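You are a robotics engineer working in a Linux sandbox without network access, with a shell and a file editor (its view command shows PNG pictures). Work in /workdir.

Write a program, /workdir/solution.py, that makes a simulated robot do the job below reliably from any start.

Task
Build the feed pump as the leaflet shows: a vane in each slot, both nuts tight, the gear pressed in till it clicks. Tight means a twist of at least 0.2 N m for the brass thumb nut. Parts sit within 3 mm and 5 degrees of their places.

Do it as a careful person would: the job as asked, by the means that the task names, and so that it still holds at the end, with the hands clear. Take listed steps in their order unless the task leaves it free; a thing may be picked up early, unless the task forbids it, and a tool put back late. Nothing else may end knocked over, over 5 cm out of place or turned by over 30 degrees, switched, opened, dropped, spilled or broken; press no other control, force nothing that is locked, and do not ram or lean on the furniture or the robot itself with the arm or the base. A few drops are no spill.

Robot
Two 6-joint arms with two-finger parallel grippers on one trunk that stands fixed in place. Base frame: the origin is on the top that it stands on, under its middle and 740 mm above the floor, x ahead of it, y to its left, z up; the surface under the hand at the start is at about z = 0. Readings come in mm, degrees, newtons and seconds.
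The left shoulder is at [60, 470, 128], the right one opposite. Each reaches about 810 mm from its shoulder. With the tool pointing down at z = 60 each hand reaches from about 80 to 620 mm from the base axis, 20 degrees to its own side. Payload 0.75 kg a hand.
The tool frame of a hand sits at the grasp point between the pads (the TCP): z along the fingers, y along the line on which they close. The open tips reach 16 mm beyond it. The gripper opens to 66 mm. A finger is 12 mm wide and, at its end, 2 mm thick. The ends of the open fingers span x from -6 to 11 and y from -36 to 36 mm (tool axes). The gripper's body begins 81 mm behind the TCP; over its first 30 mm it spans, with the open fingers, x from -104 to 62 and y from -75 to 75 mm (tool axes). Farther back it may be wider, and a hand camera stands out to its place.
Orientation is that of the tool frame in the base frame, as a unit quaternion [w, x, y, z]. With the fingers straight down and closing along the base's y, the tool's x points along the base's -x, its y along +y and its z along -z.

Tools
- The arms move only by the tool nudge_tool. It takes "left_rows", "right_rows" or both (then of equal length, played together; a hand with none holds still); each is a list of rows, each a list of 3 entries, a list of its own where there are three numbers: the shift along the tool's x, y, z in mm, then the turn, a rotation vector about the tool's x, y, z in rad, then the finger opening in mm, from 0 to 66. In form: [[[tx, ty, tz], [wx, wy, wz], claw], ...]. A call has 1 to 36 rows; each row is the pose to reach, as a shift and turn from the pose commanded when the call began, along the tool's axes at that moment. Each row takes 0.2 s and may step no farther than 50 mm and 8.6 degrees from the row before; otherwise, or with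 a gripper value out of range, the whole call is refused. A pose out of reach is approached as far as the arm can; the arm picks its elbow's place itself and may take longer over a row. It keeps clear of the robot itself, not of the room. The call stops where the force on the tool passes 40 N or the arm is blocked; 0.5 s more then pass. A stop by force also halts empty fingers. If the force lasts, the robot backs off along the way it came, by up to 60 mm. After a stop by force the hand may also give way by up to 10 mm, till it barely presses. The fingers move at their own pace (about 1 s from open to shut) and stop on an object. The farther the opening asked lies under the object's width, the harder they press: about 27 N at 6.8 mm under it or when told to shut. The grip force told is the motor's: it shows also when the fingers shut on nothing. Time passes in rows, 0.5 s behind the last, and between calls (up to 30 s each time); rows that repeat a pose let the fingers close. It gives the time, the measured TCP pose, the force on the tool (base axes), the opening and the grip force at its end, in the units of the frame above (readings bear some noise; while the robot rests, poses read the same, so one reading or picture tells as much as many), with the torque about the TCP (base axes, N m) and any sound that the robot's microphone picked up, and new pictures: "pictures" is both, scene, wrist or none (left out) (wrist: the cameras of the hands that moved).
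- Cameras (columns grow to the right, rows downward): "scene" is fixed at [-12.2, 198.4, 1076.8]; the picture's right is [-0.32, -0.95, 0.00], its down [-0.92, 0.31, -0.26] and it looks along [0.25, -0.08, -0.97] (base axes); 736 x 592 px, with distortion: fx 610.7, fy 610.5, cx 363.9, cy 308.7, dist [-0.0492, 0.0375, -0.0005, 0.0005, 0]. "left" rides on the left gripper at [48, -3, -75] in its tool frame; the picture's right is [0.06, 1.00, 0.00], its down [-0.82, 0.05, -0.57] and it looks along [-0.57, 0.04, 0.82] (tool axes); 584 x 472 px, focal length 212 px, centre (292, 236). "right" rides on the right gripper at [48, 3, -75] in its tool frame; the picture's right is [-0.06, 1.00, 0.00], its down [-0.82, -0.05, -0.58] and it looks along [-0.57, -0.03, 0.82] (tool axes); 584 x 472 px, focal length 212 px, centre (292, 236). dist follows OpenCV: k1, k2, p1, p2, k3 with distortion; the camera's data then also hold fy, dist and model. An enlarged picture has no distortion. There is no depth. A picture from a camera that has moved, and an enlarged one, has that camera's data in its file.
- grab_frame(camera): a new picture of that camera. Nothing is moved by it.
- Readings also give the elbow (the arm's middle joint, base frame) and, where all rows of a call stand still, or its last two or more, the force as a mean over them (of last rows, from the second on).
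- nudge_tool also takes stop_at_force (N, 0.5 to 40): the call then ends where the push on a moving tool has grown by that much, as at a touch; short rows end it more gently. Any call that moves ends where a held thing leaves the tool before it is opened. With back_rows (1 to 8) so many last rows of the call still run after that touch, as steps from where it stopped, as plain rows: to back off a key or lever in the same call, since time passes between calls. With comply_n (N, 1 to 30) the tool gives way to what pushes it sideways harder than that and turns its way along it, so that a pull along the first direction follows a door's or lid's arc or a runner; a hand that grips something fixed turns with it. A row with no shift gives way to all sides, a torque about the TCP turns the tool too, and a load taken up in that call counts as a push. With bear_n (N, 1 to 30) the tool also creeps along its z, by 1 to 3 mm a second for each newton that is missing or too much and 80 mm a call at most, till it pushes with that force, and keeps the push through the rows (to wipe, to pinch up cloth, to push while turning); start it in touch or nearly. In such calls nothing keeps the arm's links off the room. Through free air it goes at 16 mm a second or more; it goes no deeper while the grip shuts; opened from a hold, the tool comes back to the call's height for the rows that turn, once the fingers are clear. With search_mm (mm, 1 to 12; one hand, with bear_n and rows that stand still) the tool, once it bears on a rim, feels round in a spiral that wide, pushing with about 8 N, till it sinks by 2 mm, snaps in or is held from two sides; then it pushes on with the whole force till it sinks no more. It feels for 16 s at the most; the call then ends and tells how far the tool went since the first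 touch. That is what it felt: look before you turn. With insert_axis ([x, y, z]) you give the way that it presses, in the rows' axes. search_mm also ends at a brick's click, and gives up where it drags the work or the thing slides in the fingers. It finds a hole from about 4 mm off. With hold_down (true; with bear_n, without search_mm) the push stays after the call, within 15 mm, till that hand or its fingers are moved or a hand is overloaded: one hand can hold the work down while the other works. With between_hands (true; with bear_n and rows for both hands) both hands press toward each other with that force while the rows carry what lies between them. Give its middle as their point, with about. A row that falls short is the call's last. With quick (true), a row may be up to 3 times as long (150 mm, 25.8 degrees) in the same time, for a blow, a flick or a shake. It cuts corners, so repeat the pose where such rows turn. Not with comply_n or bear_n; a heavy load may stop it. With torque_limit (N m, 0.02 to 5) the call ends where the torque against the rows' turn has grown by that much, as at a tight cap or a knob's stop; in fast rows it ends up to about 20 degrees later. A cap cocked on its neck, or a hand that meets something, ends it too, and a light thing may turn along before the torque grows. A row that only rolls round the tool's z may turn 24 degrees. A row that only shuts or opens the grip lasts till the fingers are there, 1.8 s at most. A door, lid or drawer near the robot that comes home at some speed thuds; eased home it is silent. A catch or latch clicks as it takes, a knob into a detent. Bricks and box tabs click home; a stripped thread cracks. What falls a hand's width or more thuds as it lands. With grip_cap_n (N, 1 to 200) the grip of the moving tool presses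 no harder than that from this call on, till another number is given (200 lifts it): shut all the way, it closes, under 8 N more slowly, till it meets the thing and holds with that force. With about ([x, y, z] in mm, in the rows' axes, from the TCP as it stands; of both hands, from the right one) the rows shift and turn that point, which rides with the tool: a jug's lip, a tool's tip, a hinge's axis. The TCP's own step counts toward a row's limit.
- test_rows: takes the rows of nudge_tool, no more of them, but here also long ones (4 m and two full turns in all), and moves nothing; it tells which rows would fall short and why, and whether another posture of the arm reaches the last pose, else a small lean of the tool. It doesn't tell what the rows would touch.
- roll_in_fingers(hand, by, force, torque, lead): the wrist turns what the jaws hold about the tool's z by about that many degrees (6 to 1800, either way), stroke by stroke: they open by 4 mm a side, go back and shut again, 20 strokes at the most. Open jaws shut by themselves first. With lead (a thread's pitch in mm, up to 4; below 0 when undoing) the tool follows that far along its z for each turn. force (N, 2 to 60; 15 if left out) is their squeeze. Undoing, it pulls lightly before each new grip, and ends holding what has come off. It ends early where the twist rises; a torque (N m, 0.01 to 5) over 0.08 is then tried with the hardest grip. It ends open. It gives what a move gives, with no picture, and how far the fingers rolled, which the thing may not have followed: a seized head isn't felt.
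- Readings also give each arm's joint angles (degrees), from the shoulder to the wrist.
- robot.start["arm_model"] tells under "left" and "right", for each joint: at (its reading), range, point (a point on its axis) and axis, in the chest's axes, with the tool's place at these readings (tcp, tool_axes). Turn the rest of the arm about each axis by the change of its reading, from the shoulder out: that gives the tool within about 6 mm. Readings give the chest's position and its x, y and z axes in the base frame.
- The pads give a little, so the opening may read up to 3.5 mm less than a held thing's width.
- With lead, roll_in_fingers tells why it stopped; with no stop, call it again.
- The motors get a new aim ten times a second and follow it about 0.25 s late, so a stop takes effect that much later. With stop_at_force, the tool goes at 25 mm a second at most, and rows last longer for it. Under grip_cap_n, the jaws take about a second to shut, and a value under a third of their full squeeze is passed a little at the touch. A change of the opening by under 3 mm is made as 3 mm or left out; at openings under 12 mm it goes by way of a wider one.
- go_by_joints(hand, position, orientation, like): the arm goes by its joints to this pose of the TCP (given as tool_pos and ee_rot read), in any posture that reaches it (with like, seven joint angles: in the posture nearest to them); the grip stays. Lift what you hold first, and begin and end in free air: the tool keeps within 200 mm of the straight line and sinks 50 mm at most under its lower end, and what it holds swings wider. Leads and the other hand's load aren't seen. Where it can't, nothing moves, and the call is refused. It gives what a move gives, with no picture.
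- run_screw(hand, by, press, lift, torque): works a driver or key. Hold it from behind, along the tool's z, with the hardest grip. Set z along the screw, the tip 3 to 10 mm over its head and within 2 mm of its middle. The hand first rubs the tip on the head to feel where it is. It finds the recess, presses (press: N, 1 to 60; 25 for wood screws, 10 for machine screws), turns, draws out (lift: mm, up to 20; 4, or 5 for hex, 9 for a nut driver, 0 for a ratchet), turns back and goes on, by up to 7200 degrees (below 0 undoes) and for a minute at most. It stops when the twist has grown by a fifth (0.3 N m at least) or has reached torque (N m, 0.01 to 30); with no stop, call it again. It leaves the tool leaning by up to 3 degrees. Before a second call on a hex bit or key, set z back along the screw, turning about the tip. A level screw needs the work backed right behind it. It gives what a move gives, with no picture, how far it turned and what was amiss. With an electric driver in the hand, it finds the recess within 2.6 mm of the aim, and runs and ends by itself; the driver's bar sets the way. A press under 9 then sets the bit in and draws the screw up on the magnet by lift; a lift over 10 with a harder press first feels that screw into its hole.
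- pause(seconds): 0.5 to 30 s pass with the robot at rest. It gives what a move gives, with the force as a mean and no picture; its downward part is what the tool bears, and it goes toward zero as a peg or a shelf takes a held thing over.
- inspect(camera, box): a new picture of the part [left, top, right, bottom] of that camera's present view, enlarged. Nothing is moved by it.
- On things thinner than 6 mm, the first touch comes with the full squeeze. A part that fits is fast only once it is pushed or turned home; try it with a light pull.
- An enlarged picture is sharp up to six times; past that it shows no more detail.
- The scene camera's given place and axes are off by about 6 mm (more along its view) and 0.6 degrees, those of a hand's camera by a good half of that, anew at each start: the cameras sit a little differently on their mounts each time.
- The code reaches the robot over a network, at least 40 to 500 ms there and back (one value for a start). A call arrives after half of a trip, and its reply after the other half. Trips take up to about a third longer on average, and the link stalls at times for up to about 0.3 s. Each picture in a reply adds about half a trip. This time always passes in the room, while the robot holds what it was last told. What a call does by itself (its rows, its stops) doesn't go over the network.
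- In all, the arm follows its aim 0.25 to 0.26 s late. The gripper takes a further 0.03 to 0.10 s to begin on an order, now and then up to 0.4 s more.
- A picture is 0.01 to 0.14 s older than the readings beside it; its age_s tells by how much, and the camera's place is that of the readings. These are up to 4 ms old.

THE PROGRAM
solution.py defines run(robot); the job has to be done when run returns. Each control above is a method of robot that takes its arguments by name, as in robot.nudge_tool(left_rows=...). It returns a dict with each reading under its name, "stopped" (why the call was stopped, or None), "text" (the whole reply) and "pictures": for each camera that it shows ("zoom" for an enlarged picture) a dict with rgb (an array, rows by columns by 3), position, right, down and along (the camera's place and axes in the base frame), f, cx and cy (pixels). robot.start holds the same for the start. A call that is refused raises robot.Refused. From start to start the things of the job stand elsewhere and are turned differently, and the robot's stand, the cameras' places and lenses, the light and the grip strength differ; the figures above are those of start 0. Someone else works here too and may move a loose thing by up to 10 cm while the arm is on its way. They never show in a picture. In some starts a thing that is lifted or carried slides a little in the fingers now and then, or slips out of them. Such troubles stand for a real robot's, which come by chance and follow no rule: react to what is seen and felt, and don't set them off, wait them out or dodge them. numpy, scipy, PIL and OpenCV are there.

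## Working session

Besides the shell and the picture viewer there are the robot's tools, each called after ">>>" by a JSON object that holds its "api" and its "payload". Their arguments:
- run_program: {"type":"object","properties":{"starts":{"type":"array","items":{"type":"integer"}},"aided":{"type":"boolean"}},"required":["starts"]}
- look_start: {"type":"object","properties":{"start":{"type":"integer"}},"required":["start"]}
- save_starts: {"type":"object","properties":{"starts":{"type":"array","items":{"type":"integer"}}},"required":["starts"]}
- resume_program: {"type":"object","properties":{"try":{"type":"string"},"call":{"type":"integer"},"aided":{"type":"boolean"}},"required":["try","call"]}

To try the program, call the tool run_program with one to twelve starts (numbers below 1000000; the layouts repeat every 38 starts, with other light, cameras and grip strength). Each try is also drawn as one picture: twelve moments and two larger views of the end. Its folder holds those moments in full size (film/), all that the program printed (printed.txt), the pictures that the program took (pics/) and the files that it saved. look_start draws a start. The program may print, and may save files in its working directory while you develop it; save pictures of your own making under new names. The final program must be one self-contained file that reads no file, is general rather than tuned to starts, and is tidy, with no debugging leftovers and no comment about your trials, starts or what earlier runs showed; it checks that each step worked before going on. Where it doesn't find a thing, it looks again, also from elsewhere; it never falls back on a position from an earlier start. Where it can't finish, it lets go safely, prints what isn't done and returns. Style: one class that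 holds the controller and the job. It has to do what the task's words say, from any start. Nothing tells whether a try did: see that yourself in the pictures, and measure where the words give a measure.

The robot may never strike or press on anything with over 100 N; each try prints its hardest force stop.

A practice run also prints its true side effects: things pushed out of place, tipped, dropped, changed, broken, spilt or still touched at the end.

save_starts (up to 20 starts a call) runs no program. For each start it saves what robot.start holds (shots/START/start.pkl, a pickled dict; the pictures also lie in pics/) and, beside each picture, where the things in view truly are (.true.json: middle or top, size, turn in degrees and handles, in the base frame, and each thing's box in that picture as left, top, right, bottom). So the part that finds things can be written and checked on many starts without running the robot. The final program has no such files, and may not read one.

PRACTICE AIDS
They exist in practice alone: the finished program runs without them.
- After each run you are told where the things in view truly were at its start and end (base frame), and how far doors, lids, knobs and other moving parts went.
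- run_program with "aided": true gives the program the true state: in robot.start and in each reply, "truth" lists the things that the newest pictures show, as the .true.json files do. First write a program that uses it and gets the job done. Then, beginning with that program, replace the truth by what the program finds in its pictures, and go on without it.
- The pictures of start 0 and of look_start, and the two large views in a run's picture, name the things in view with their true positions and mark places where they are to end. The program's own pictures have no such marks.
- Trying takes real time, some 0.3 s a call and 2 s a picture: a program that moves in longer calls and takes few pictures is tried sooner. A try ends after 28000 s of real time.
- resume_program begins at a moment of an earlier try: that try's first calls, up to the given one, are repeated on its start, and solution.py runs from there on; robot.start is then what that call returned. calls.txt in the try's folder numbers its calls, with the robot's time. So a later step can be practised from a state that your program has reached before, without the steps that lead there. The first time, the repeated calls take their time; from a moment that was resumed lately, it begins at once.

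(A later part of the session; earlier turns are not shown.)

```bash
cd /workdir && wc -l src/*.py dev/*.py && cat src/c_arm.py
```

```text
   289 src/a_geometry.py
   293 src/b_vision.py
   460 src/c_arm.py
   192 src/d_survey.py
   146 src/e_plan.py
   317 src/f_job.py
    29 dev/arm0.py
    42 dev/bundle.py
    37 dev/calfit.py
   126 dev/dbg.py
    13 dev/drv.py
     8 dev/edit.py
     7 dev/exp_full.py
    49 dev/exp_stack.py
     6 dev/exp_survey.py
   100 dev/fit0.py
    25 dev/kin.py
    26 dev/mock.py
    21 dev/mod0.py
    18 dev/plot.py
    16 dev/replay.py
     8 dev/res.py
    27 dev/shapes.py
     8 dev/sv.py
    27 dev/t_det.py
     9 dev/t_mask.py
    38 dev/t_plan.py
    25 dev/util.py
  2362 total
# ---------------------------------------------------------------- the controller

ARM_ERRORS = np.r_[np.array([1.5, 1.5, 1.5, 3, 3, 3]) * DEG, .005, .015, .015, .03, .03, .003, 10, 10, 10]
EASY_POSTURE = np.array([50, 25, 85, 0, 70, 0]) * DEG
LOCAL_ERRORS = np.r_[.7, .7, .8, np.full(3, .25 * DEG)]
FIT_ERRORS = np.r_[.12, .12, .6, .5 * DEG, .5 * DEG, .15 * DEG]
JOINT_SAG = np.array([(0, 0, -.05, 0, -.15, 0), (0, -1.07, -.2, 0, .1, 0)]) * DEG
JOINT_FRICTION = np.array([(.09, .42, .22, .09, .18, .08), (0, .57, .06, 0, 0, 0)]) * DEG
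JOINT_SCATTER = np.array([.05, .12, .08, .12, .14, .1]) * DEG
CAMERA_MOUNTS = {'left': pose((47, -2.9, -74.7), rotation((-.4895, -.4613, 1.459))),
                 'right': pose((47, 2.9, -74.7), rotation((-.4684, -.4975, 1.5738)))}
PICTURE_SIZE = np.array([584, 472])
TIP = np.array([3.4, 0, 16])
TIP_CORNERS = np.array([(-1.5, 0, 16), (8.4, 0, 16)])
OPEN = 66
ATTEMPTS = 12
GRASP_ERRORS = np.r_[.8, .4, .8, 1 * DEG, 1.5 * DEG, 1.5 * DEG]
SLIDE_ERRORS = np.r_[3, .4, 3, 1 * DEG, 8 * DEG, 1.5 * DEG]
TRAVEL_LEVEL = 105
DETOURS = [(370, 150), (290, 150), (330, 300)]
MAP_CELL, CLUTTER_TOP, LEAFLET_TOP, LEAFLET_SLOPE = 3, 28, 270, .25
MAP = level_grid((330, 40), (420, 660), 0, MAP_CELL)
POSTS = [(0, 0, 48, 118), (0, 0, 20, 1000), (60, 470, 75, 200), (60, -470, 75, 200)]
Trouble = RuntimeError
PARKING = {'left': 35 * DEG, 'right': 5 * DEG}
LOOKOUTS = {'left': [(250, -6, (10, -35, -80)), (430, 8, (-78, -48, -18, 10))],
            'right': [(250, -6, (25, 75)), (430, 8, (78, 50, 22))]}
SURVEY_BOX = [160, 0, 425, 214]


class PumpBuilder:
    """Finds the parts, keeps the arms calibrated against them and builds the pump.

    One Kalman filter holds what the arms' readings hide (joint offsets, a shift of the base and
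    an error that fades with motion) together with the place and heading of each thing.
    """

    def __init__(self, robot):
        self.robot = robot
        self.reply = robot.start
        self.state, self.spread = np.zeros(0), np.zeros((0, 0))
        self.things = [Record(kind=kind, form=SHAPES[kind], slot=self.add_unknowns(np.ones(4)), base=None,
                              found=False, last_seen=None, moves=0) for kind in KIT]
        self.block = self.things[0]
        self.arms = [self.make_arm(hand) for hand in HANDS]
        self.views, self.room, self.costs, self.latest, self.snapped = [], None, {}, None, False

    # ------------------------------------------------------------ kinematics

    def make_arm(self, hand):
        model, chest = self.robot.start['arm_model'][hand], np.array(self.robot.start['chest position'])
        axes = np.array(model['axis'])[JOINTS]
        arm = Record(hand=hand, zero=np.array(model['at'])[JOINTS] * DEG,
                     limits=np.array(model['range'])[JOINTS] * DEG,
                     axes=axes / np.linalg.norm(axes, axis=1)[:, None],
                     points=np.array(model['point'])[JOINTS] + chest,
                     home=pose(chest + model['tcp'], rotation(rotation_vector(np.array(model['tool_axes']).T))),
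                     slot=self.add_unknowns(np.r_[ARM_ERRORS, LOCAL_ERRORS]), mount=CAMERA_MOUNTS[hand],
                     drift=np.zeros(6), opening=OPEN, held=None, grip=None, in_step=False, knows_block=False,
                     focal=self.robot.start['pictures'][hand]['f'])
        arm.joints = arm.zero.copy()
        arm.looked_from = arm.aim = arm.zero.copy()
        return arm

    def chain(self, arm, joints):
        """The tool's pose and its Jacobian."""
        R, shift, axes, points = np.eye(3), np.zeros(3), [], []
        for axis, point, angle in zip(arm.axes, arm.points, joints - arm.zero):
            axes.append(R @ axis)
            points.append(R @ point + shift)
            R = R @ rotation(axis * angle)
            shift = points[-1] - R @ point
        T = pose(shift, R) @ arm.home
        return T, np.vstack([np.cross(axes, T[:3, 3] - np.array(points)).T, np.transpose(axes)])

    def true_chain(self, arm, joints):
        errors = self.state[arm.slot]
        T, jacobian = self.chain(arm, joints + errors[:6] + errors[6:12] * (joints - EASY_POSTURE))
        return displaced(T, errors[15:] + np.r_[errors[12:15], 0, 0, 0]), jacobian

    def tool(self, arm):
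        """Where the tool truly is."""
        return self.true_chain(arm, arm.joints)[0]

    def iterate(self, arm, target, joints):
        for _ in range(25):
            T, jacobian = self.true_chain(arm, joints)
            error = difference(T, target)
            if np.abs(error * (1, 1, 1, 200, 200, 200)).max() < .01:
                return joints
            step = np.linalg.lstsq(jacobian, error, rcond=None)[0]
            joints = joints + step / max(1, np.abs(step).max() / .4)
        return None

    def bearing(self, arm, position):
        """Direction and distance of a place from the arm's waist."""
        x, y = np.asarray(position)[:2] - arm.points[0, :2]
        return np.arctan2(y, x), np.hypot(x, y)

    def solve(self, arm, target, near=None):
        """The joint readings at which the tool truly has this pose, or None.

        Without readings to stay `near`, a margin is kept to the limits of the joints.
        """
        seed = near
        if near is None:
            swing = wrapped(self.bearing(arm, target[:3, 3])[0] - self.bearing(arm, arm.home[:3, 3])[0])
            roll = arm.zero[5] + (heading(target) - heading(arm.home) - swing) * np.sign(arm.axes[5, 2])
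            seed = np.r_[arm.zero[0] + swing * arm.axes[0, 2], EASY_POSTURE[1:5], wrapped(roll)]
        joints = self.iterate(arm, target, seed)
        if joints is None:
            return None
        margin = 1 * DEG if near is not None else 7 * DEG
        room = np.minimum(joints - arm.limits[:, 0], arm.limits[:, 1] - joints).min()
        return joints if room > margin and joints[2] > 22 * DEG + margin and abs(joints[3]) < 1.3 else None

    def leaned(self, arm, target, angle):
        """The pose with the fingers swung outward from the arm's waist, about their tips."""
        around, tip = self.bearing(arm, target[:3, 3])[0], pose(carry(target, TIP))
        return tip @ pose(R=rotation(angle * np.array([np.sin(around), -np.cos(around), 0]))) @ inverse(tip) @ target

    def solve_loosely(self, arm, target, near=None):
        """Like `solve`, but the tool may lean as far as it has to."""
        for angle in (0, 4, -6, 8, 12, -14, 17, 23, 30):
            joints = self.solve(arm, self.leaned(arm, target, angle * DEG), near)
            if joints is not None:
                return joints
        return None

    # ------------------------------------------------------------ motion

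    def note(self, reply):
        self.reply = reply
        self.snapped |= 'snap' in reply['text'].partition('heard:')[2]
        for arm in self.arms:
            read = pose(reply[arm.hand + '_tool_pos'], from_quaternion(reply[arm.hand + '_ee_rot']))
            joints = np.array(reply[arm.hand + '_joint angles'])[JOINTS] * DEG
            T, jacobian = self.chain(arm, joints)
            weights = np.r_[np.full(3, 1 / .07 ** 2), np.full(3, 1 / (.05 * DEG) ** 2)]
            normal = jacobian.T * weights @ jacobian + np.eye(6) / (.05 * DEG) ** 2
            arm.joints = joints + np.linalg.solve(normal, jacobian.T * weights @ difference(T, read))
        return reply

    def width(self, arm):
        return self.reply[arm.hand + '_gripper_width']

    def aim_for(self, arm, joints, senses=0):
        """The aim that holds these readings against gravity, and friction if the joints are to move."""
        load = np.array([1, self.bearing(arm, self.chain(arm, joints)[0][:3, 3])[1] / 400])
        return joints + arm.drift + load @ JOINT_SAG + senses * (load @ JOINT_FRICTION)

    def get_in_step(self, arm):
        """Rows count from the last order, which a stop leaves unknown; this gives a known one."""
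        arm.aim = self.aim_for(arm, arm.joints)
        T = self.chain(arm, arm.aim)[0]
        like = np.insert(arm.aim / DEG, 2, 0).tolist()
        self.note(self.robot.go_by_joints(hand=arm.hand, position=T[:3, 3].tolist(),
                                          orientation=to_quaternion(T[:3, :3]), like=like))
        arm.in_step = True

    def play(self, arm, aims, **options):
        """Sends joint aims as rows; false if the robot stopped short."""
        aims, k = [arm.aim, *aims], 1
        while k < len(aims):
            step = difference(self.chain(arm, aims[k - 1])[0], self.chain(arm, aims[k])[0])
            if np.linalg.norm(step[:3]) > 48 or np.linalg.norm(step[3:]) > 8.2 * DEG:
                aims.insert(k, (aims[k - 1] + aims[k]) / 2)
            else:
                k += 1
        for batch in np.array_split(aims[1:], (len(aims) + 34) // 36):
            back = inverse(self.chain(arm, arm.aim)[0])
            steps = [back @ self.chain(arm, aim)[0] for aim in batch]
            rows = [[T[:3, 3].tolist(), rotation_vector(T[:3, :3]).tolist(), float(arm.opening)] for T in steps]
            self.note(self.robot.nudge_tool(**{arm.hand + '_rows': rows}, **options))
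            arm.aim = batch[-1]
            stop = self.reply['stopped']
            if stop:
                arm.aim = arm.joints
            if arm.held is not None and ('held thing' in (stop or '') or self.width(arm) < arm.held_width - 2.5):
                self.let_slip(arm)
            if stop:
                return False
        return True

    def let_slip(self, arm):
        thing, arm.held = arm.held, None
        self.forget(thing, self.tool(arm)[:3, 3])
        raise Trouble(f'the {thing.kind} slipped out')

    def eased_path(self, arm, stations, pace):
        """Readings for each row on the way through the stations, slow at the start and at the end."""
        stations, lengths = np.vstack([arm.joints, *stations]), [0]
        for start, end in zip(stations, stations[1:]):
            step = self.chain(arm, (start + end) / 2)[1] @ (end - start)
            lengths.append(lengths[-1] + max(np.linalg.norm(step[:3]), np.linalg.norm(step[3:]) * pace / (7 * DEG)))
        marks = [0]
        while len(marks) == 1 or marks[-1] < lengths[-1]:
            marks.append(marks[-1] + min(pace, 6 + marks[-1], 2 + .5 * (lengths[-1] - marks[-1])))
        return np.array([np.interp(marks, lengths, readings) for readings in stations.T]).T

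    def drive(self, arm, stations, pace=35, free=True, **options):
        """Leads the joints through these readings, each with a lead that overcomes its friction."""
        if not arm.in_step:
            self.get_in_step(arm)
        path = self.eased_path(arm, stations, pace)
        senses = np.clip(np.diff(path, axis=0) / (.002 * DEG), -1, 1)
        aims = [self.aim_for(arm, joints, sense) for joints, sense in zip(path[1:], senses)]
        done = self.play(arm, aims + [aims[-1]] * 2 + [self.aim_for(arm, path[-1])], **options)
        if free and not done:
            raise Trouble(self.reply['stopped'])
        if free:
            arm.drift += .35 * np.clip(path[-1] - arm.joints, -.7 * DEG, .7 * DEG)
        return done

    def miss(self, arm, target, point):
        """How far a point of the tool is from where the target pose has it, and the Jacobian of that."""
        T, jacobian = self.true_chain(arm, arm.joints)
        return difference(T @ pose(point), target @ pose(point)), lever(T[:3, :3] @ point) @ jacobian

    def settle(self, arm, target, point=TIP, within=(.4, 1.3, .6 * DEG), tries=6, free=True):
        """Trims the pose till `point` is `within` (sideways, in height, in turn) of its place.

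        Small steps of a joint scatter, so each round moves only the joints that are worth it.
        """
        weights = 1 / np.repeat(within, (2, 1, 3))
        for attempt in range(tries + 1):
            error, jacobian = self.miss(arm, target, point)
            error, jacobian = error * weights, jacobian * weights[:, None]
            if max(np.hypot(*error[:2]), abs(error[2]), np.linalg.norm(error[3:])) < 1:
                return True
            if attempt == tries:
                return False
            options = []
            for chosen in (list(c) for n in range(1, 7) for c in combinations(range(6), n)):
                step = np.zeros(6)
                step[chosen] = np.linalg.lstsq(jacobian[:, chosen], error, rcond=None)[0]
                scatter = (jacobian[:, chosen] * JOINT_SCATTER[chosen]) ** 2
                options.append((((error - jacobian @ step) ** 2).sum() + .3 * scatter.sum(), step))
            if not self.drive(arm, [arm.joints + min(options, key=lambda o: o[0])[1]], free=free):
                return False

    def glide(self, arm, target, pace=20, **options):
        """A straight move of the tool; it leans only where it could not reach otherwise."""
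        stations = self.line_of_stations(arm, arm.joints, target)
        if not stations:
            raise Trouble('a pose is out of reach')
        return self.drive(arm, stations, pace, **options)

    def line_of_stations(self, arm, joints, target):
        start, stations = self.true_chain(arm, joints)[0], []
        step = difference(start, target)
        count = int(max(np.linalg.norm(step[:3]) / 30, np.linalg.norm(step[3:]) / (15 * DEG))) + 1
        for k in range(count):
            joints = self.solve_loosely(arm, displaced(start, step * (k + 1) / count), joints)
            if joints is None:
                return []
            stations.append(joints)
        return stations

    def above(self, arm, joints):
        """Stations that take the hand straight up till it, and what it holds, clears all on the table."""
        T = self.true_chain(arm, joints)[0]
        rise = TRAVEL_LEVEL - carry(T, self.outline(arm)[:, :3])[:, 2].min()
        return self.line_of_stations(arm, joints, raised(T, rise)) if rise > 3 else []

    def travel(self, arm, target):
        """Up, across on a way that clears the tall things, and down to the target."""
        goal = self.solve_loosely(arm, target)
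        if goal is None:
            raise Trouble('a pose is out of reach')
        if np.linalg.norm(target[:3, 3] - self.parking(arm)[:3, 3]) > 1:
            self.park(self.other(arm))
        up, down = self.above(arm, arm.joints), self.above(arm, goal)[::-1] + [goal]
        ends = [(up or [arm.joints])[-1], down[0]]
        ways = [[]] + [[self.drawn_in(arm, joints, *via) for joints in ends] for via in DETOURS]
        way = min(ways, key=lambda way: self.crowding_along(arm, [ends[0], *way, ends[1]]) + len(way))
        self.drive(arm, up + way + down, 45)

    def drawn_in(self, arm, joints, distance, height):
        """The same swing of the waist and roll of the wrist, with the hand elsewhere."""
        around = self.bearing(arm, self.true_chain(arm, joints)[0][:3, 3])[0]
        inner = self.solve_loosely(arm, self.polar_pose(arm, around, distance, height))
        return joints if inner is None else np.r_[inner[:5], joints[5]]

    def polar_pose(self, arm, around, distance, height, lean=0):
        """A pose by direction and distance from the arm's waist, with the camera on the inner side."""
        x, y = arm.points[0, :2] + distance * np.array([np.cos(around), np.sin(around)])
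        return tool_down((x, y, height), around + np.pi, lean)

    def other(self, arm):
        return self.arms[arm is self.arms[0]]

    def parking(self, arm):
        return self.polar_pose(arm, PARKING[arm.hand], 230, 290)

    def park(self, arm):
        if np.linalg.norm(difference(self.tool(arm), self.parking(arm))[:3]) > 60:
            self.travel(arm, self.parking(arm))

    def set_fingers(self, arm, opening, **options):
        arm.opening = float(np.clip(opening, 0, OPEN))
        return self.play(arm, [arm.aim], **options)

    # ------------------------------------------------------------ the filter

    def add_unknowns(self, errors):
        count = len(self.state)
        self.state = np.r_[self.state, np.zeros(len(errors))]
        self.spread = np.pad(self.spread, (0, len(errors)))
        slot = np.arange(count, len(self.state))
        self.spread[slot, slot] = np.square(errors)
        return slot

    def put(self, thing, T, error, turn_error, height_error=.2):
        """Forgets what was known of a thing's place and takes this one; a fitted part's is on the block."""
        T = T @ inverse(thing.form.rest)
        self.state[thing.slot] = *T[:3, 3], heading(T)
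        self.spread[thing.slot], self.spread[:, thing.slot] = 0, 0
        self.spread[thing.slot, thing.slot] = np.square([error, error, height_error, turn_error])

    def forget(self, thing, last_seen=None):
        thing.last_seen = self.place_of(thing)[:3, 3] if last_seen is None else last_seen
        thing.found, thing.base = False, None

    def unsettle(self, thing, error, turn_error):
        """Allows for a shift of the thing that has not been seen."""
        self.spread[thing.slot, thing.slot] += np.square([error, error, 0, turn_error])

    def place_of(self, thing):
        T = upright(*self.state[thing.slot]) @ thing.form.rest
        return T if thing.base is None else self.place_of(thing.base) @ T

    def fade_local_error(self, arm, keep=None):
        if keep is None:
            keep = np.exp(-np.sum(((arm.joints - arm.looked_from) / (.5, .5, .5, .5, .5, 1.5)) ** 2) - .002)
        local, arm.looked_from = arm.slot[15:], arm.joints
        self.state[local] *= keep
        self.spread[local] *= keep
        self.spread[:, local] *= keep
        self.spread[local, local] += (1 - keep ** 2) * LOCAL_ERRORS ** 2

    def sighting_slopes(self, arm, thing):
        """How the unknowns shift the pose at which this arm's camera sees a thing."""
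        (T, jacobian), place = self.true_chain(arm, arm.joints), self.place_of(thing)[:3, 3]
        slopes = np.zeros((6, len(self.state)))
        slopes[:, arm.slot] = -lever(place - T[:3, 3]) @ np.c_[jacobian, jacobian * (arm.joints - EASY_POSTURE),
                                                               np.eye(6)[:, :3], np.eye(6)]
        frame = np.eye(4)
        for link in filter(None, (thing.base, thing)):
            origin = carry(frame, self.state[link.slot[:3]])
            slopes[:, link.slot] = (lever(place - origin) @ np.kron(np.eye(2), frame[:3, :3]))[:, [0, 1, 2, 5]]
            frame = self.place_of(link)
        return slopes

    def absorb(self, arm, thing, fit):
        """Learns from a sighting, unless it is too far from what was expected."""
        T, slopes = self.place_of(thing), self.sighting_slopes(arm, thing)
        to_foot = lever(-T[:3, 2] * thing.form.edges[:, 2].max())
        expected = slopes @ self.spread @ slopes.T + 4 * fit.spread + to_foot * FIT_ERRORS ** 2 @ to_foot.T
        surprise = difference(T, fit.pose)
        if surprise @ np.linalg.solve(expected, surprise) > 40:
            return False
        gain = self.spread @ slopes.T @ np.linalg.inv(expected)
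        self.state += gain @ surprise
        self.spread -= gain @ expected @ gain.T
        return True

    # ------------------------------------------------------------ looking

    def box_round(self, arm, points):
        """The part of the hand camera's picture that shows these points."""
        whole = Record(camera=self.tool(arm) @ arm.mount, f=arm.focal, centre=PICTURE_SIZE / 2)
        pixels = np.clip(project(whole, points)[0], 0, PICTURE_SIZE)
        size = np.clip((np.ptp(pixels, axis=0) / PICTURE_SIZE).max(), 1 / 6, 1) * PICTURE_SIZE
        corner = np.clip((pixels.min(0) + pixels.max(0) - size) / 2, 0, PICTURE_SIZE - size)
        return np.rint(np.r_[corner, corner + size]).astype(int).tolist()

    def photograph(self, arm, points=None):
        """A view from the hand's camera, enlarged to show these points or all that lies before the fingers."""
        box = SURVEY_BOX if points is None else self.box_round(arm, points)
        picture = self.robot.inspect(camera=arm.hand, box=box)['pictures']['zoom']
        view = make_view(picture, self.tool(arm) @ arm.mount)
        for side in (-1, 1):
            corners = project(view, carry(self.tool(arm), finger_corners(self.width(arm), side)))[0]
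            ends = [corners[k] + 40 * (corners[k] - corners[near]) for k, near in ((4, 3), (0, 1))]
            wedge = np.rint(np.vstack([corners, ends])).astype(np.int32)
            cv2.fillPoly(view.free, [wedge], 0)
            cv2.polylines(view.free, [wedge], True, 0, int(4 + view.f / 80))
        return view

    def standing(self):
        """The things whose place is known and that no hand holds."""
        return [thing for thing in self.things if thing.found and (thing.base or thing).found
                and all(thing is not arm.held for arm in self.arms)]

    def occluders(self, arm, but=None):
        solids = [(self.place_of(thing), thing.form) for thing in self.standing() if thing is not but]
        if arm.held is not None and arm.held is not but:
            solids.append((self.tool(arm) @ arm.grip, arm.held.form))
        return solids

    def calibrate_camera(self, arm):
        """Finds the camera's place on the hand from the open fingers' edges."""
        edges = []
        for side in (-1, 1):
            corners = finger_corners(self.width(arm), side)
            edges += [line(a, b, .7) for a, b in zip(corners, corners[1:])]
        fingers, T = shape(0, edges, []), self.tool(arm)
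        view = self.photograph(arm, carry(T, [(14, -52, 14), (14, 52, 14), (-16, -48, -24), (-16, 48, -24)]))
        view.free[:] = 1
        points = fingers.edges[::3, :3]
        outward = np.cross(fingers.edges[::3, 3:], points - arm.mount[:3, 3]) * -np.sign(points[:, 1:2])
        outward /= np.linalg.norm(outward, axis=1)[:, None]
        shifts = np.mgrid[-9:10, -9:10, -10:11].reshape(3, -1).T
        light, dark = (sample(view.tone.mean(2), project(view, carry(T, points + shifts[:, None] + gap * outward))[0])
                       for gap in (.8, -.8))
        start = T @ pose(shifts[np.clip(light - dark, -1, 2).mean(1).argmax()])
        turning = lever(-T[:3, :3] @ arm.mount[:3, 3])
        spread = turning @ np.diag(np.r_[3., 3, 3, np.full(3, .5 * DEG)] ** 2) @ turning.T
        fit = fit_shape(view, fingers, start, spread, (2, 1, .5))
        if fit.score > .7:
            arm.mount = inverse(fit.pose) @ view.camera
        return fit.score > .7

    def sight(self, arm, thing, view=None):
        """Measures a thing where it is expected; false if it isn't seen there."""
        self.fade_local_error(arm)
        slopes = self.sighting_slopes(arm, thing)
        spread = slopes @ self.spread @ slopes.T + np.diag(FIT_ERRORS ** 2)
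        doubt, T = 3.5 * np.sqrt(max(spread[0, 0], spread[1, 1])), self.place_of(thing)
        view = view or self.photograph(arm, surroundings(thing.form, T, 4 + doubt))
        view.occluders = self.occluders(arm, thing)
        starts = [T]
        if doubt > 3:
            foot, step = T @ inverse(thing.form.rest), 4 * DEG
            swing = int(min(3 * np.sqrt(spread[5, 5]), thing.form.period / 2) / step)
            matches = match_shape(view, thing.form, foot[:3, 3], (doubt, doubt), heading(foot) + step * np.arange(
                -swing, swing + 1), .2 + thing.form.size / 70, 1 + 2 * (doubt > 8))
            starts += [start for _, start in matches]
        reaches = (6, 3, 1.5, .8) if doubt > 20 else (3, 1.5, .8) if doubt > 6 else (1.5, .8)
        fit = best_fit(view, thing.form, starts, 4 * spread, reaches)
        if thing.kind == 'vane' and thing.base is None:
            fit.score *= min(1, red_overlap(view, thing.form, fit.pose) / .7)
        return fit.score > .45 and fit.seen > .12 and self.absorb(arm, thing, fit)

    def sight_held(self, arm):
        """Measures how the held thing sits in the fingers, where it may have slid."""
        T, form = self.tool(arm), arm.held.form
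        view = self.photograph(arm, surroundings(form, T @ arm.grasped, 10))
        axes = np.kron(np.eye(2), T[:3, :3])
        tight, loose = (axes @ np.diag(errors ** 2) @ axes.T for errors in (GRASP_ERRORS, SLIDE_ERRORS))
        fit = best_fit(view, form, [T @ arm.grasped], tight, (1.5, .8, .5))
        if fit.score < .8:
            slides = [T @ pose((x, 0, z)) @ arm.grasped for x in (-6, -3, 0, 3, 6) for z in (-3, 0, 3, 6)]
            slid = best_fit(view, form, slides, loose, (2.5, 1.2, .5))
            if slid.score > max(fit.score + .08, .45):
                fit, arm.grasped = slid, inverse(T) @ slid.pose
        if fit.score > .4:
            arm.grip = inverse(T) @ fit.pose
        return fit.score > .4
```

```bash
cd /workdir && cat src/f_job.py
```

```text
    # ------------------------------------------------------------ handling

    def confirm(self, arm, thing):
        """Sights a thing, or gives it up for lost."""
        if not self.sight(arm, thing):
            self.unsettle(thing, 4, 8 * DEG)
            if not self.sight(arm, thing):
                self.forget(thing)
                raise Trouble(f'the {thing.kind} is not where it was')

    def look_at_block(self, arm, height, roll):
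        """Takes the empty hand over the block; false if there is no room for that."""
        place = self.place_of(self.block)[:3, 3]
        around, distance = self.bearing(arm, place)
        for back in (0, 40, 80):
            T = self.polar_pose(arm, around, distance - back, height) @ upright(yaw=roll)
            if self.solve_loosely(arm, T) is not None and self.crowding(T, hand_points(OPEN)) < 1:
                self.travel(arm, T)
                return True
        return False

    def study_block(self, arm):
        """Views from several sides calibrate the arm where it is to build."""
        if self.look_at_block(arm, 185, 0):
            self.confirm(arm, self.block)
        for roll in (-110, 0, 110):
            if self.look_at_block(arm, 128, roll * DEG):
                self.sight(arm, self.block)
        arm.knows_block = True

    def pick(self, thing, pick):
        arm = pick.arm

        def grasp(height=0):
            return raised(self.place_of(thing) @ inverse(pick.grip), height)

        clear = 9 + carry(self.place_of(thing), thing.form.corners)[:, 2].max() - carry(grasp(), TIP_CORNERS)[:, 2].min()
        self.unsettle(thing, 1.5, 3 * DEG)
        arm.opening = OPEN
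        self.travel(arm, grasp(clear + 50))
        self.confirm(arm, thing)
        arm.opening = pick.opening
        self.glide(arm, grasp(clear), 12)
        self.confirm(arm, thing)
        self.settle(arm, grasp(clear), within=(1, 3, 1.5 * DEG))
        reached = self.glide(arm, grasp(), 6, free=False, stop_at_force=25)
        if reached:
            self.settle(arm, grasp(), within=(.8, 1, 1.2 * DEG), tries=4, free=False)
        if not reached or np.linalg.norm(self.miss(arm, grasp(), TIP)[0][:3]) > 4:
            self.forget(thing)
            raise Trouble(f'the fingers cannot get round the {thing.kind}')
        self.set_fingers(arm, 0)
        if abs(self.width(arm) - pick.width + .8) > 2.2:
            self.set_fingers(arm, pick.opening)
            self.forget(thing)
            raise Trouble(f'the fingers missed the {thing.kind}')
        # The jaws square the part up; only its place along their faces stays as it was.
        offset = (self.tool(arm) @ pick.grip, self.place_of(thing))
        offset = difference(*(inverse(self.tool(arm)) @ T for T in offset)) * (1, 0, 1, 0, 1, 0)
        arm.held, arm.held_width = thing, self.width(arm)
        arm.grip = arm.grasped = displaced(pick.grip, offset)
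        self.glide(arm, raised(self.tool(arm), 20), 8)

    def lag(self, arm, target):
        """How far the hand is held up above a target."""
        return -self.miss(arm, target, TIP)[0][2]

    def let_go(self, arm, margin):
        self.play(arm, [self.aim_for(arm, arm.joints)] * 2)
        arm.held = None
        self.set_fingers(arm, self.width(arm) + margin)

    def withdraw(self, arm):
        """Takes the hand straight up, and opens it there if it is empty."""
        stations = self.above(arm, arm.joints)
        if stations:
            self.drive(arm, stations, 15)
        if arm.held is None and arm.opening < OPEN:
            self.set_fingers(arm, OPEN)

    def set_down(self, arm, place):
        """Lowers the held part onto the table at this pose; it will be looked for again there."""
        thing = arm.held

        def goal(height):
            points = carry(place, thing.form.corners)
            tips = carry(place @ inverse(arm.grip), TIP_CORNERS)
            return raised(place, height + max(-points[:, 2].min(), -2 - tips[:, 2].min())) @ inverse(arm.grip)

        self.travel(arm, goal(35))
        self.sight_held(arm)
        self.glide(arm, goal(9), 6, free=False, stop_at_force=20)
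        self.settle(arm, goal(9), arm.grip[:3, 3], (3, 3, 1 * DEG), 2, False)
        for height in np.arange(5, -14, -2.5):
            if not self.glide(arm, goal(height), 3, free=False) or self.lag(arm, goal(height)) > 3.2:
                break
        self.let_go(arm, 12)
        thing.moves += 1
        self.forget(thing, place[:3, 3])
        self.withdraw(arm)

    def set_aside(self, arm):
        """Frees a hand that cannot go on with its part."""
        self.costs, T, thing = {}, self.tool(arm), arm.held
        slant = np.arctan2(T[:3, 0] @ (0, 0, -1), -T[2, 2])
        pick = Record(arm=arm, grip=arm.grip, lean=slant, width=arm.held_width)
        if (T @ arm.grip)[2, 2] > .8:
            pick.lean = np.arctan2(-arm.grip[0, 2], -arm.grip[2, 2])
        options = [option for spot in self.free_spots(thing, arm, thing.form.size + 45)
                   for option in self.set_downs(thing, pick, 0, spot)[:1]]
        if not options:
            raise LookupError(f'there is no place to put the {thing.kind} down')
        self.set_down(arm, min(options, key=lambda option: option[0])[1])

    def dip(self, arm, entered):
        """Lines the held part up over the pose at which it enters, and lowers it 6 mm further.

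        The shoulder alone does that where its arc is steep enough; the other joints then stay put.
        """
        foot, joints = arm.grip[:3, 3], self.solve(arm, entered(), arm.joints)
        if joints is None:
            raise Trouble('the seat is out of reach')
        T, jacobian = self.true_chain(arm, joints)
        rate = (lever(T[:3, :3] @ foot) @ jacobian)[:3, 1]
        if np.hypot(*rate[:2]) > .25 * abs(rate[2]):
            self.settle(arm, raised(entered(), 3.5), foot, free=False)
            return self.glide(arm, raised(entered(), -6), 4, free=False)
        lift = np.eye(6)[1] / rate[2]
        self.settle(arm, self.true_chain(arm, joints + 3.5 * lift)[0], foot, free=False)
        return self.drive(arm, [arm.joints - (self.lag(arm, entered()) + 6) * lift], 4, free=False)

    def insert(self, arm, anchor, seat):
        """Lowers the held part into its seat, given on the anchor. Where it meets something it tries afresh."""
        thing, handling = arm.held, HANDLING[arm.held.kind]
        trial = 0

        def goal(height=handling.entry):
            return self.place_of(anchor) @ raised(seat, height) @ inverse(arm.grip) @ pose((trial, 0, 0))

        views = [goal(handling.entry + 40) @ pose((0, y, 0)) for y in ((-90, 90) if thing.form.size > 50 else (0,))]
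        self.travel(arm, min(views, key=lambda T: self.crowding(T, self.outline(arm)) + 1000 * (
            self.solve_loosely(arm, T) is None) + self.bearing(arm, T[:3, 3])[1] / 100))
        self.confirm(arm, self.block)
        for trial in (0, 0, .9, -.9, 0, 1.8, -1.8):
            self.glide(arm, goal(handling.entry + 13), 15)
            self.sight_held(arm)
            self.sight(arm, anchor)
            self.glide(arm, goal(handling.entry + 4.5), 6)
            self.sight(arm, anchor)
            free = self.dip(arm, goal) and self.lag(arm, goal(handling.entry - 6)) < 3.2
            low = self.release_height(thing.kind, arm.grip)
            for height in np.r_[np.arange(handling.entry - 15, low + 3, -10), low - 1.5 * (low == handling.landing)]:
                free = free and self.glide(arm, goal(height), 5, free=False) and self.lag(arm, goal(height)) < 4.5
            if free:
                self.let_go(arm, handling.release)
                return
            self.glide(arm, raised(self.tool(arm), 8), 5, free=False)
            self.unsettle(anchor, .5, 1 * DEG)
        raise Trouble(f'the {thing.kind} does not go in')

    def is_seated(self, arm, thing):
        if thing.kind != 'vane':
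            return self.sight(arm, thing)
        T = self.place_of(thing)
        view = self.photograph(arm, surroundings(thing.form, T, 25))
        top = level_grid((0, 0), (4, 1), thing.form.top, 1).reshape(-1, 3)
        inside, beside = (np.median(sample(colours(view)[..., 1], project(view, carry(T, points)[None])[0]))
                          for points in (top, np.vstack([top + (0, 8, 0), top - (0, 8, 0)])))
        return inside > beside + .2

    def check_seated(self, arm, thing):
        """Looks whether a part is in its seat, if need be from other sides."""
        self.withdraw(arm)
        for roll in (None, 0, 80 * DEG, -80 * DEG):
            if roll is None or self.look_at_block(arm, 135, roll):
                self.sight(arm, self.block)
                if self.is_seated(arm, thing):
                    return
        self.forget(thing)
        raise Trouble(f'the {thing.kind} is not in its seat')

    # ------------------------------------------------------------ the job

    def fitted(self, kind):
        return [thing for thing in self.things if thing.kind == kind and thing.base is not None]

    def seats(self, kind):
        """The empty places for a part, each as the thing to aim by and the pose on that."""
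        handling, anchor = HANDLING[kind], self.block
        places = [upright(x, 0, handling.seat) for x in
                  {'rotor': [BORE_X], 'gear': [BORE_X], 'nut': [-STUD_X, STUD_X]}.get(kind, [0])]
        if kind == 'vane':
            anchor, = self.fitted('rotor')
            places = [upright(yaw=yaw) @ upright(SLOT_RADIUS, 0, 20) for yaw in QUARTERS]
        taken = [(inverse(self.place_of(anchor)) @ self.place_of(thing))[:2, 3] for thing in self.fitted(kind)]
        return [(anchor, place @ upright(yaw=yaw)) for place in places for yaw in handling.headings
                if all(np.linalg.norm(place[:2, 3] - other) > 10 for other in taken)]

    def ready(self):
        """Empties and lifts both hands, and makes sure of the block."""
        for arm in self.arms:
            self.withdraw(arm)
            if arm.held is not None:
                self.set_aside(arm)
        if not self.block.found:
            self.search(self.block)

    def fit_part(self, kind):
        """Makes the next move with a part of this kind; true once it is in its seat."""
        for thing in self.missing():
            if not thing.found and (thing.kind == kind or thing.last_seen is not None):
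                self.search(thing)
        loose = [thing for thing in self.standing() if thing.kind == kind and thing.base is None]
        plan, thing = self.plan(loose, self.seats(kind))
        arm = plan.pick.arm
        if plan.spot is None and not arm.knows_block:
            self.study_block(arm)
        self.pick(thing, plan.pick)
        if plan.spot is not None:
            self.set_down(arm, plan.spot)
            return False
        self.insert(arm, plan.anchor, plan.seat)
        thing.base, thing.arm = self.block, arm
        seat = inverse(self.place_of(self.block)) @ self.place_of(plan.anchor) @ plan.seat
        self.put(thing, raised(seat, HANDLING[kind].landing), .5, (3 if kind == 'rotor' else .7) * DEG)
        self.check_seated(arm, thing)
        self.latest = thing
        return True

    def tighten(self):
        """Runs the nut that was put on last down its stud, till the twist rises."""
        nut, self.costs = self.latest, {}
        arm, around = nut.arm, self.bearing(nut.arm, self.place_of(nut)[:3, 3])[0]
        yaw = min(around + ALL_ROUND, key=lambda yaw: self.turning_cost(arm, nut, self.place_of(nut), yaw))
        self.travel(arm, raised(self.nut_grasp(self.place_of(nut), yaw), 30))
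        self.confirm(arm, self.block)
        self.sight(arm, nut)
        arm.opening = 40
        self.glide(arm, raised(self.nut_grasp(self.place_of(nut), yaw), 14), 8)
        self.settle(arm, raised(self.nut_grasp(self.place_of(nut), yaw), 14), within=(1, 3, 1 * DEG))
        self.glide(arm, self.nut_grasp(self.place_of(nut), yaw), 5)
        self.settle(arm, self.nut_grasp(self.place_of(nut), yaw), within=(.6, 1, .8 * DEG))
        start, stop = self.tool(arm)[2, 3], None
        while stop is None and start - self.tool(arm)[2, 3] < 10:
            stop = self.note(self.robot.roll_in_fingers(hand=arm.hand, by=900, force=15, torque=.3,
                                                        lead=THREAD_PITCH))['stopped']
        arm.opening, arm.in_step = self.width(arm), False
        self.unsettle(self.block, 1.5, 1.5 * DEG)
        self.state[nut.slot[2]] = HANDLING['nut'].seat
        self.withdraw(arm)
        self.confirm(arm, self.block)
        return stop is not None and 'torque' in stop and self.sight(arm, nut)

    def press_gear(self):
        """Pushes the gear home with the shut fingers."""
        gear, self.costs = self.latest, {}
        arm = gear.arm

        def goal(height, yaw):
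            return tool_down(carry(self.place_of(gear), (0, 0, gear.form.top + height)), yaw) @ pose(-TIP)

        if not self.snapped:
            yaw = min(ALL_ROUND, key=lambda yaw: self.pose_cost(arm, goal(0, yaw), 0, gear, 30))
            self.travel(arm, goal(25, yaw))
            self.confirm(arm, self.block)
            self.set_fingers(arm, 0)
            self.glide(arm, goal(6, yaw), 8)
            self.settle(arm, goal(6, yaw), within=(1, 2, 1.5 * DEG))
            for height in range(-2, -13, -2):
                if self.snapped or not self.glide(arm, goal(height, yaw), 3, free=False):
                    break
            self.withdraw(arm)
        return self.snapped

    def persist(self, step, *details):
        """Repeats a step, through whatever goes wrong, till it reports that it is done."""
        for _ in range(ATTEMPTS):
            try:
                self.ready()
                if step(*details):
                    return
            except (Trouble, self.robot.Refused) as trouble:
                print(f'Trying again: {trouble}')
        raise LookupError('it went wrong too often')

    def prepare(self):
        for arm in self.arms:
            self.calibrate_camera(arm)

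    def finish(self):
        for arm in self.arms:
            self.park(arm)
        return True

    def steps(self):
        steps = [(f'fit the {kind}', self.fit_part, kind) for kind in KIT[1:9]]
        steps += [('put a nut on', self.fit_part, 'nut'), ('tighten the nut', self.tighten)] * 2
        return steps + [('fit the gear', self.fit_part, 'gear'), ('press the gear in', self.press_gear)]

    def build(self):
        steps = self.steps()
        self.note(self.reply)
        try:
            self.prepare()
            self.survey()
            while steps:
                self.persist(*steps[0][1:])
                steps.pop(0)
            print('The pump is built.')
        except LookupError as failure:
            print(f'Giving up, as {failure}. Not done: ' + ', '.join(step[0] for step in steps))
        self.finish()


def run(robot):
    PumpBuilder(robot).build()
```

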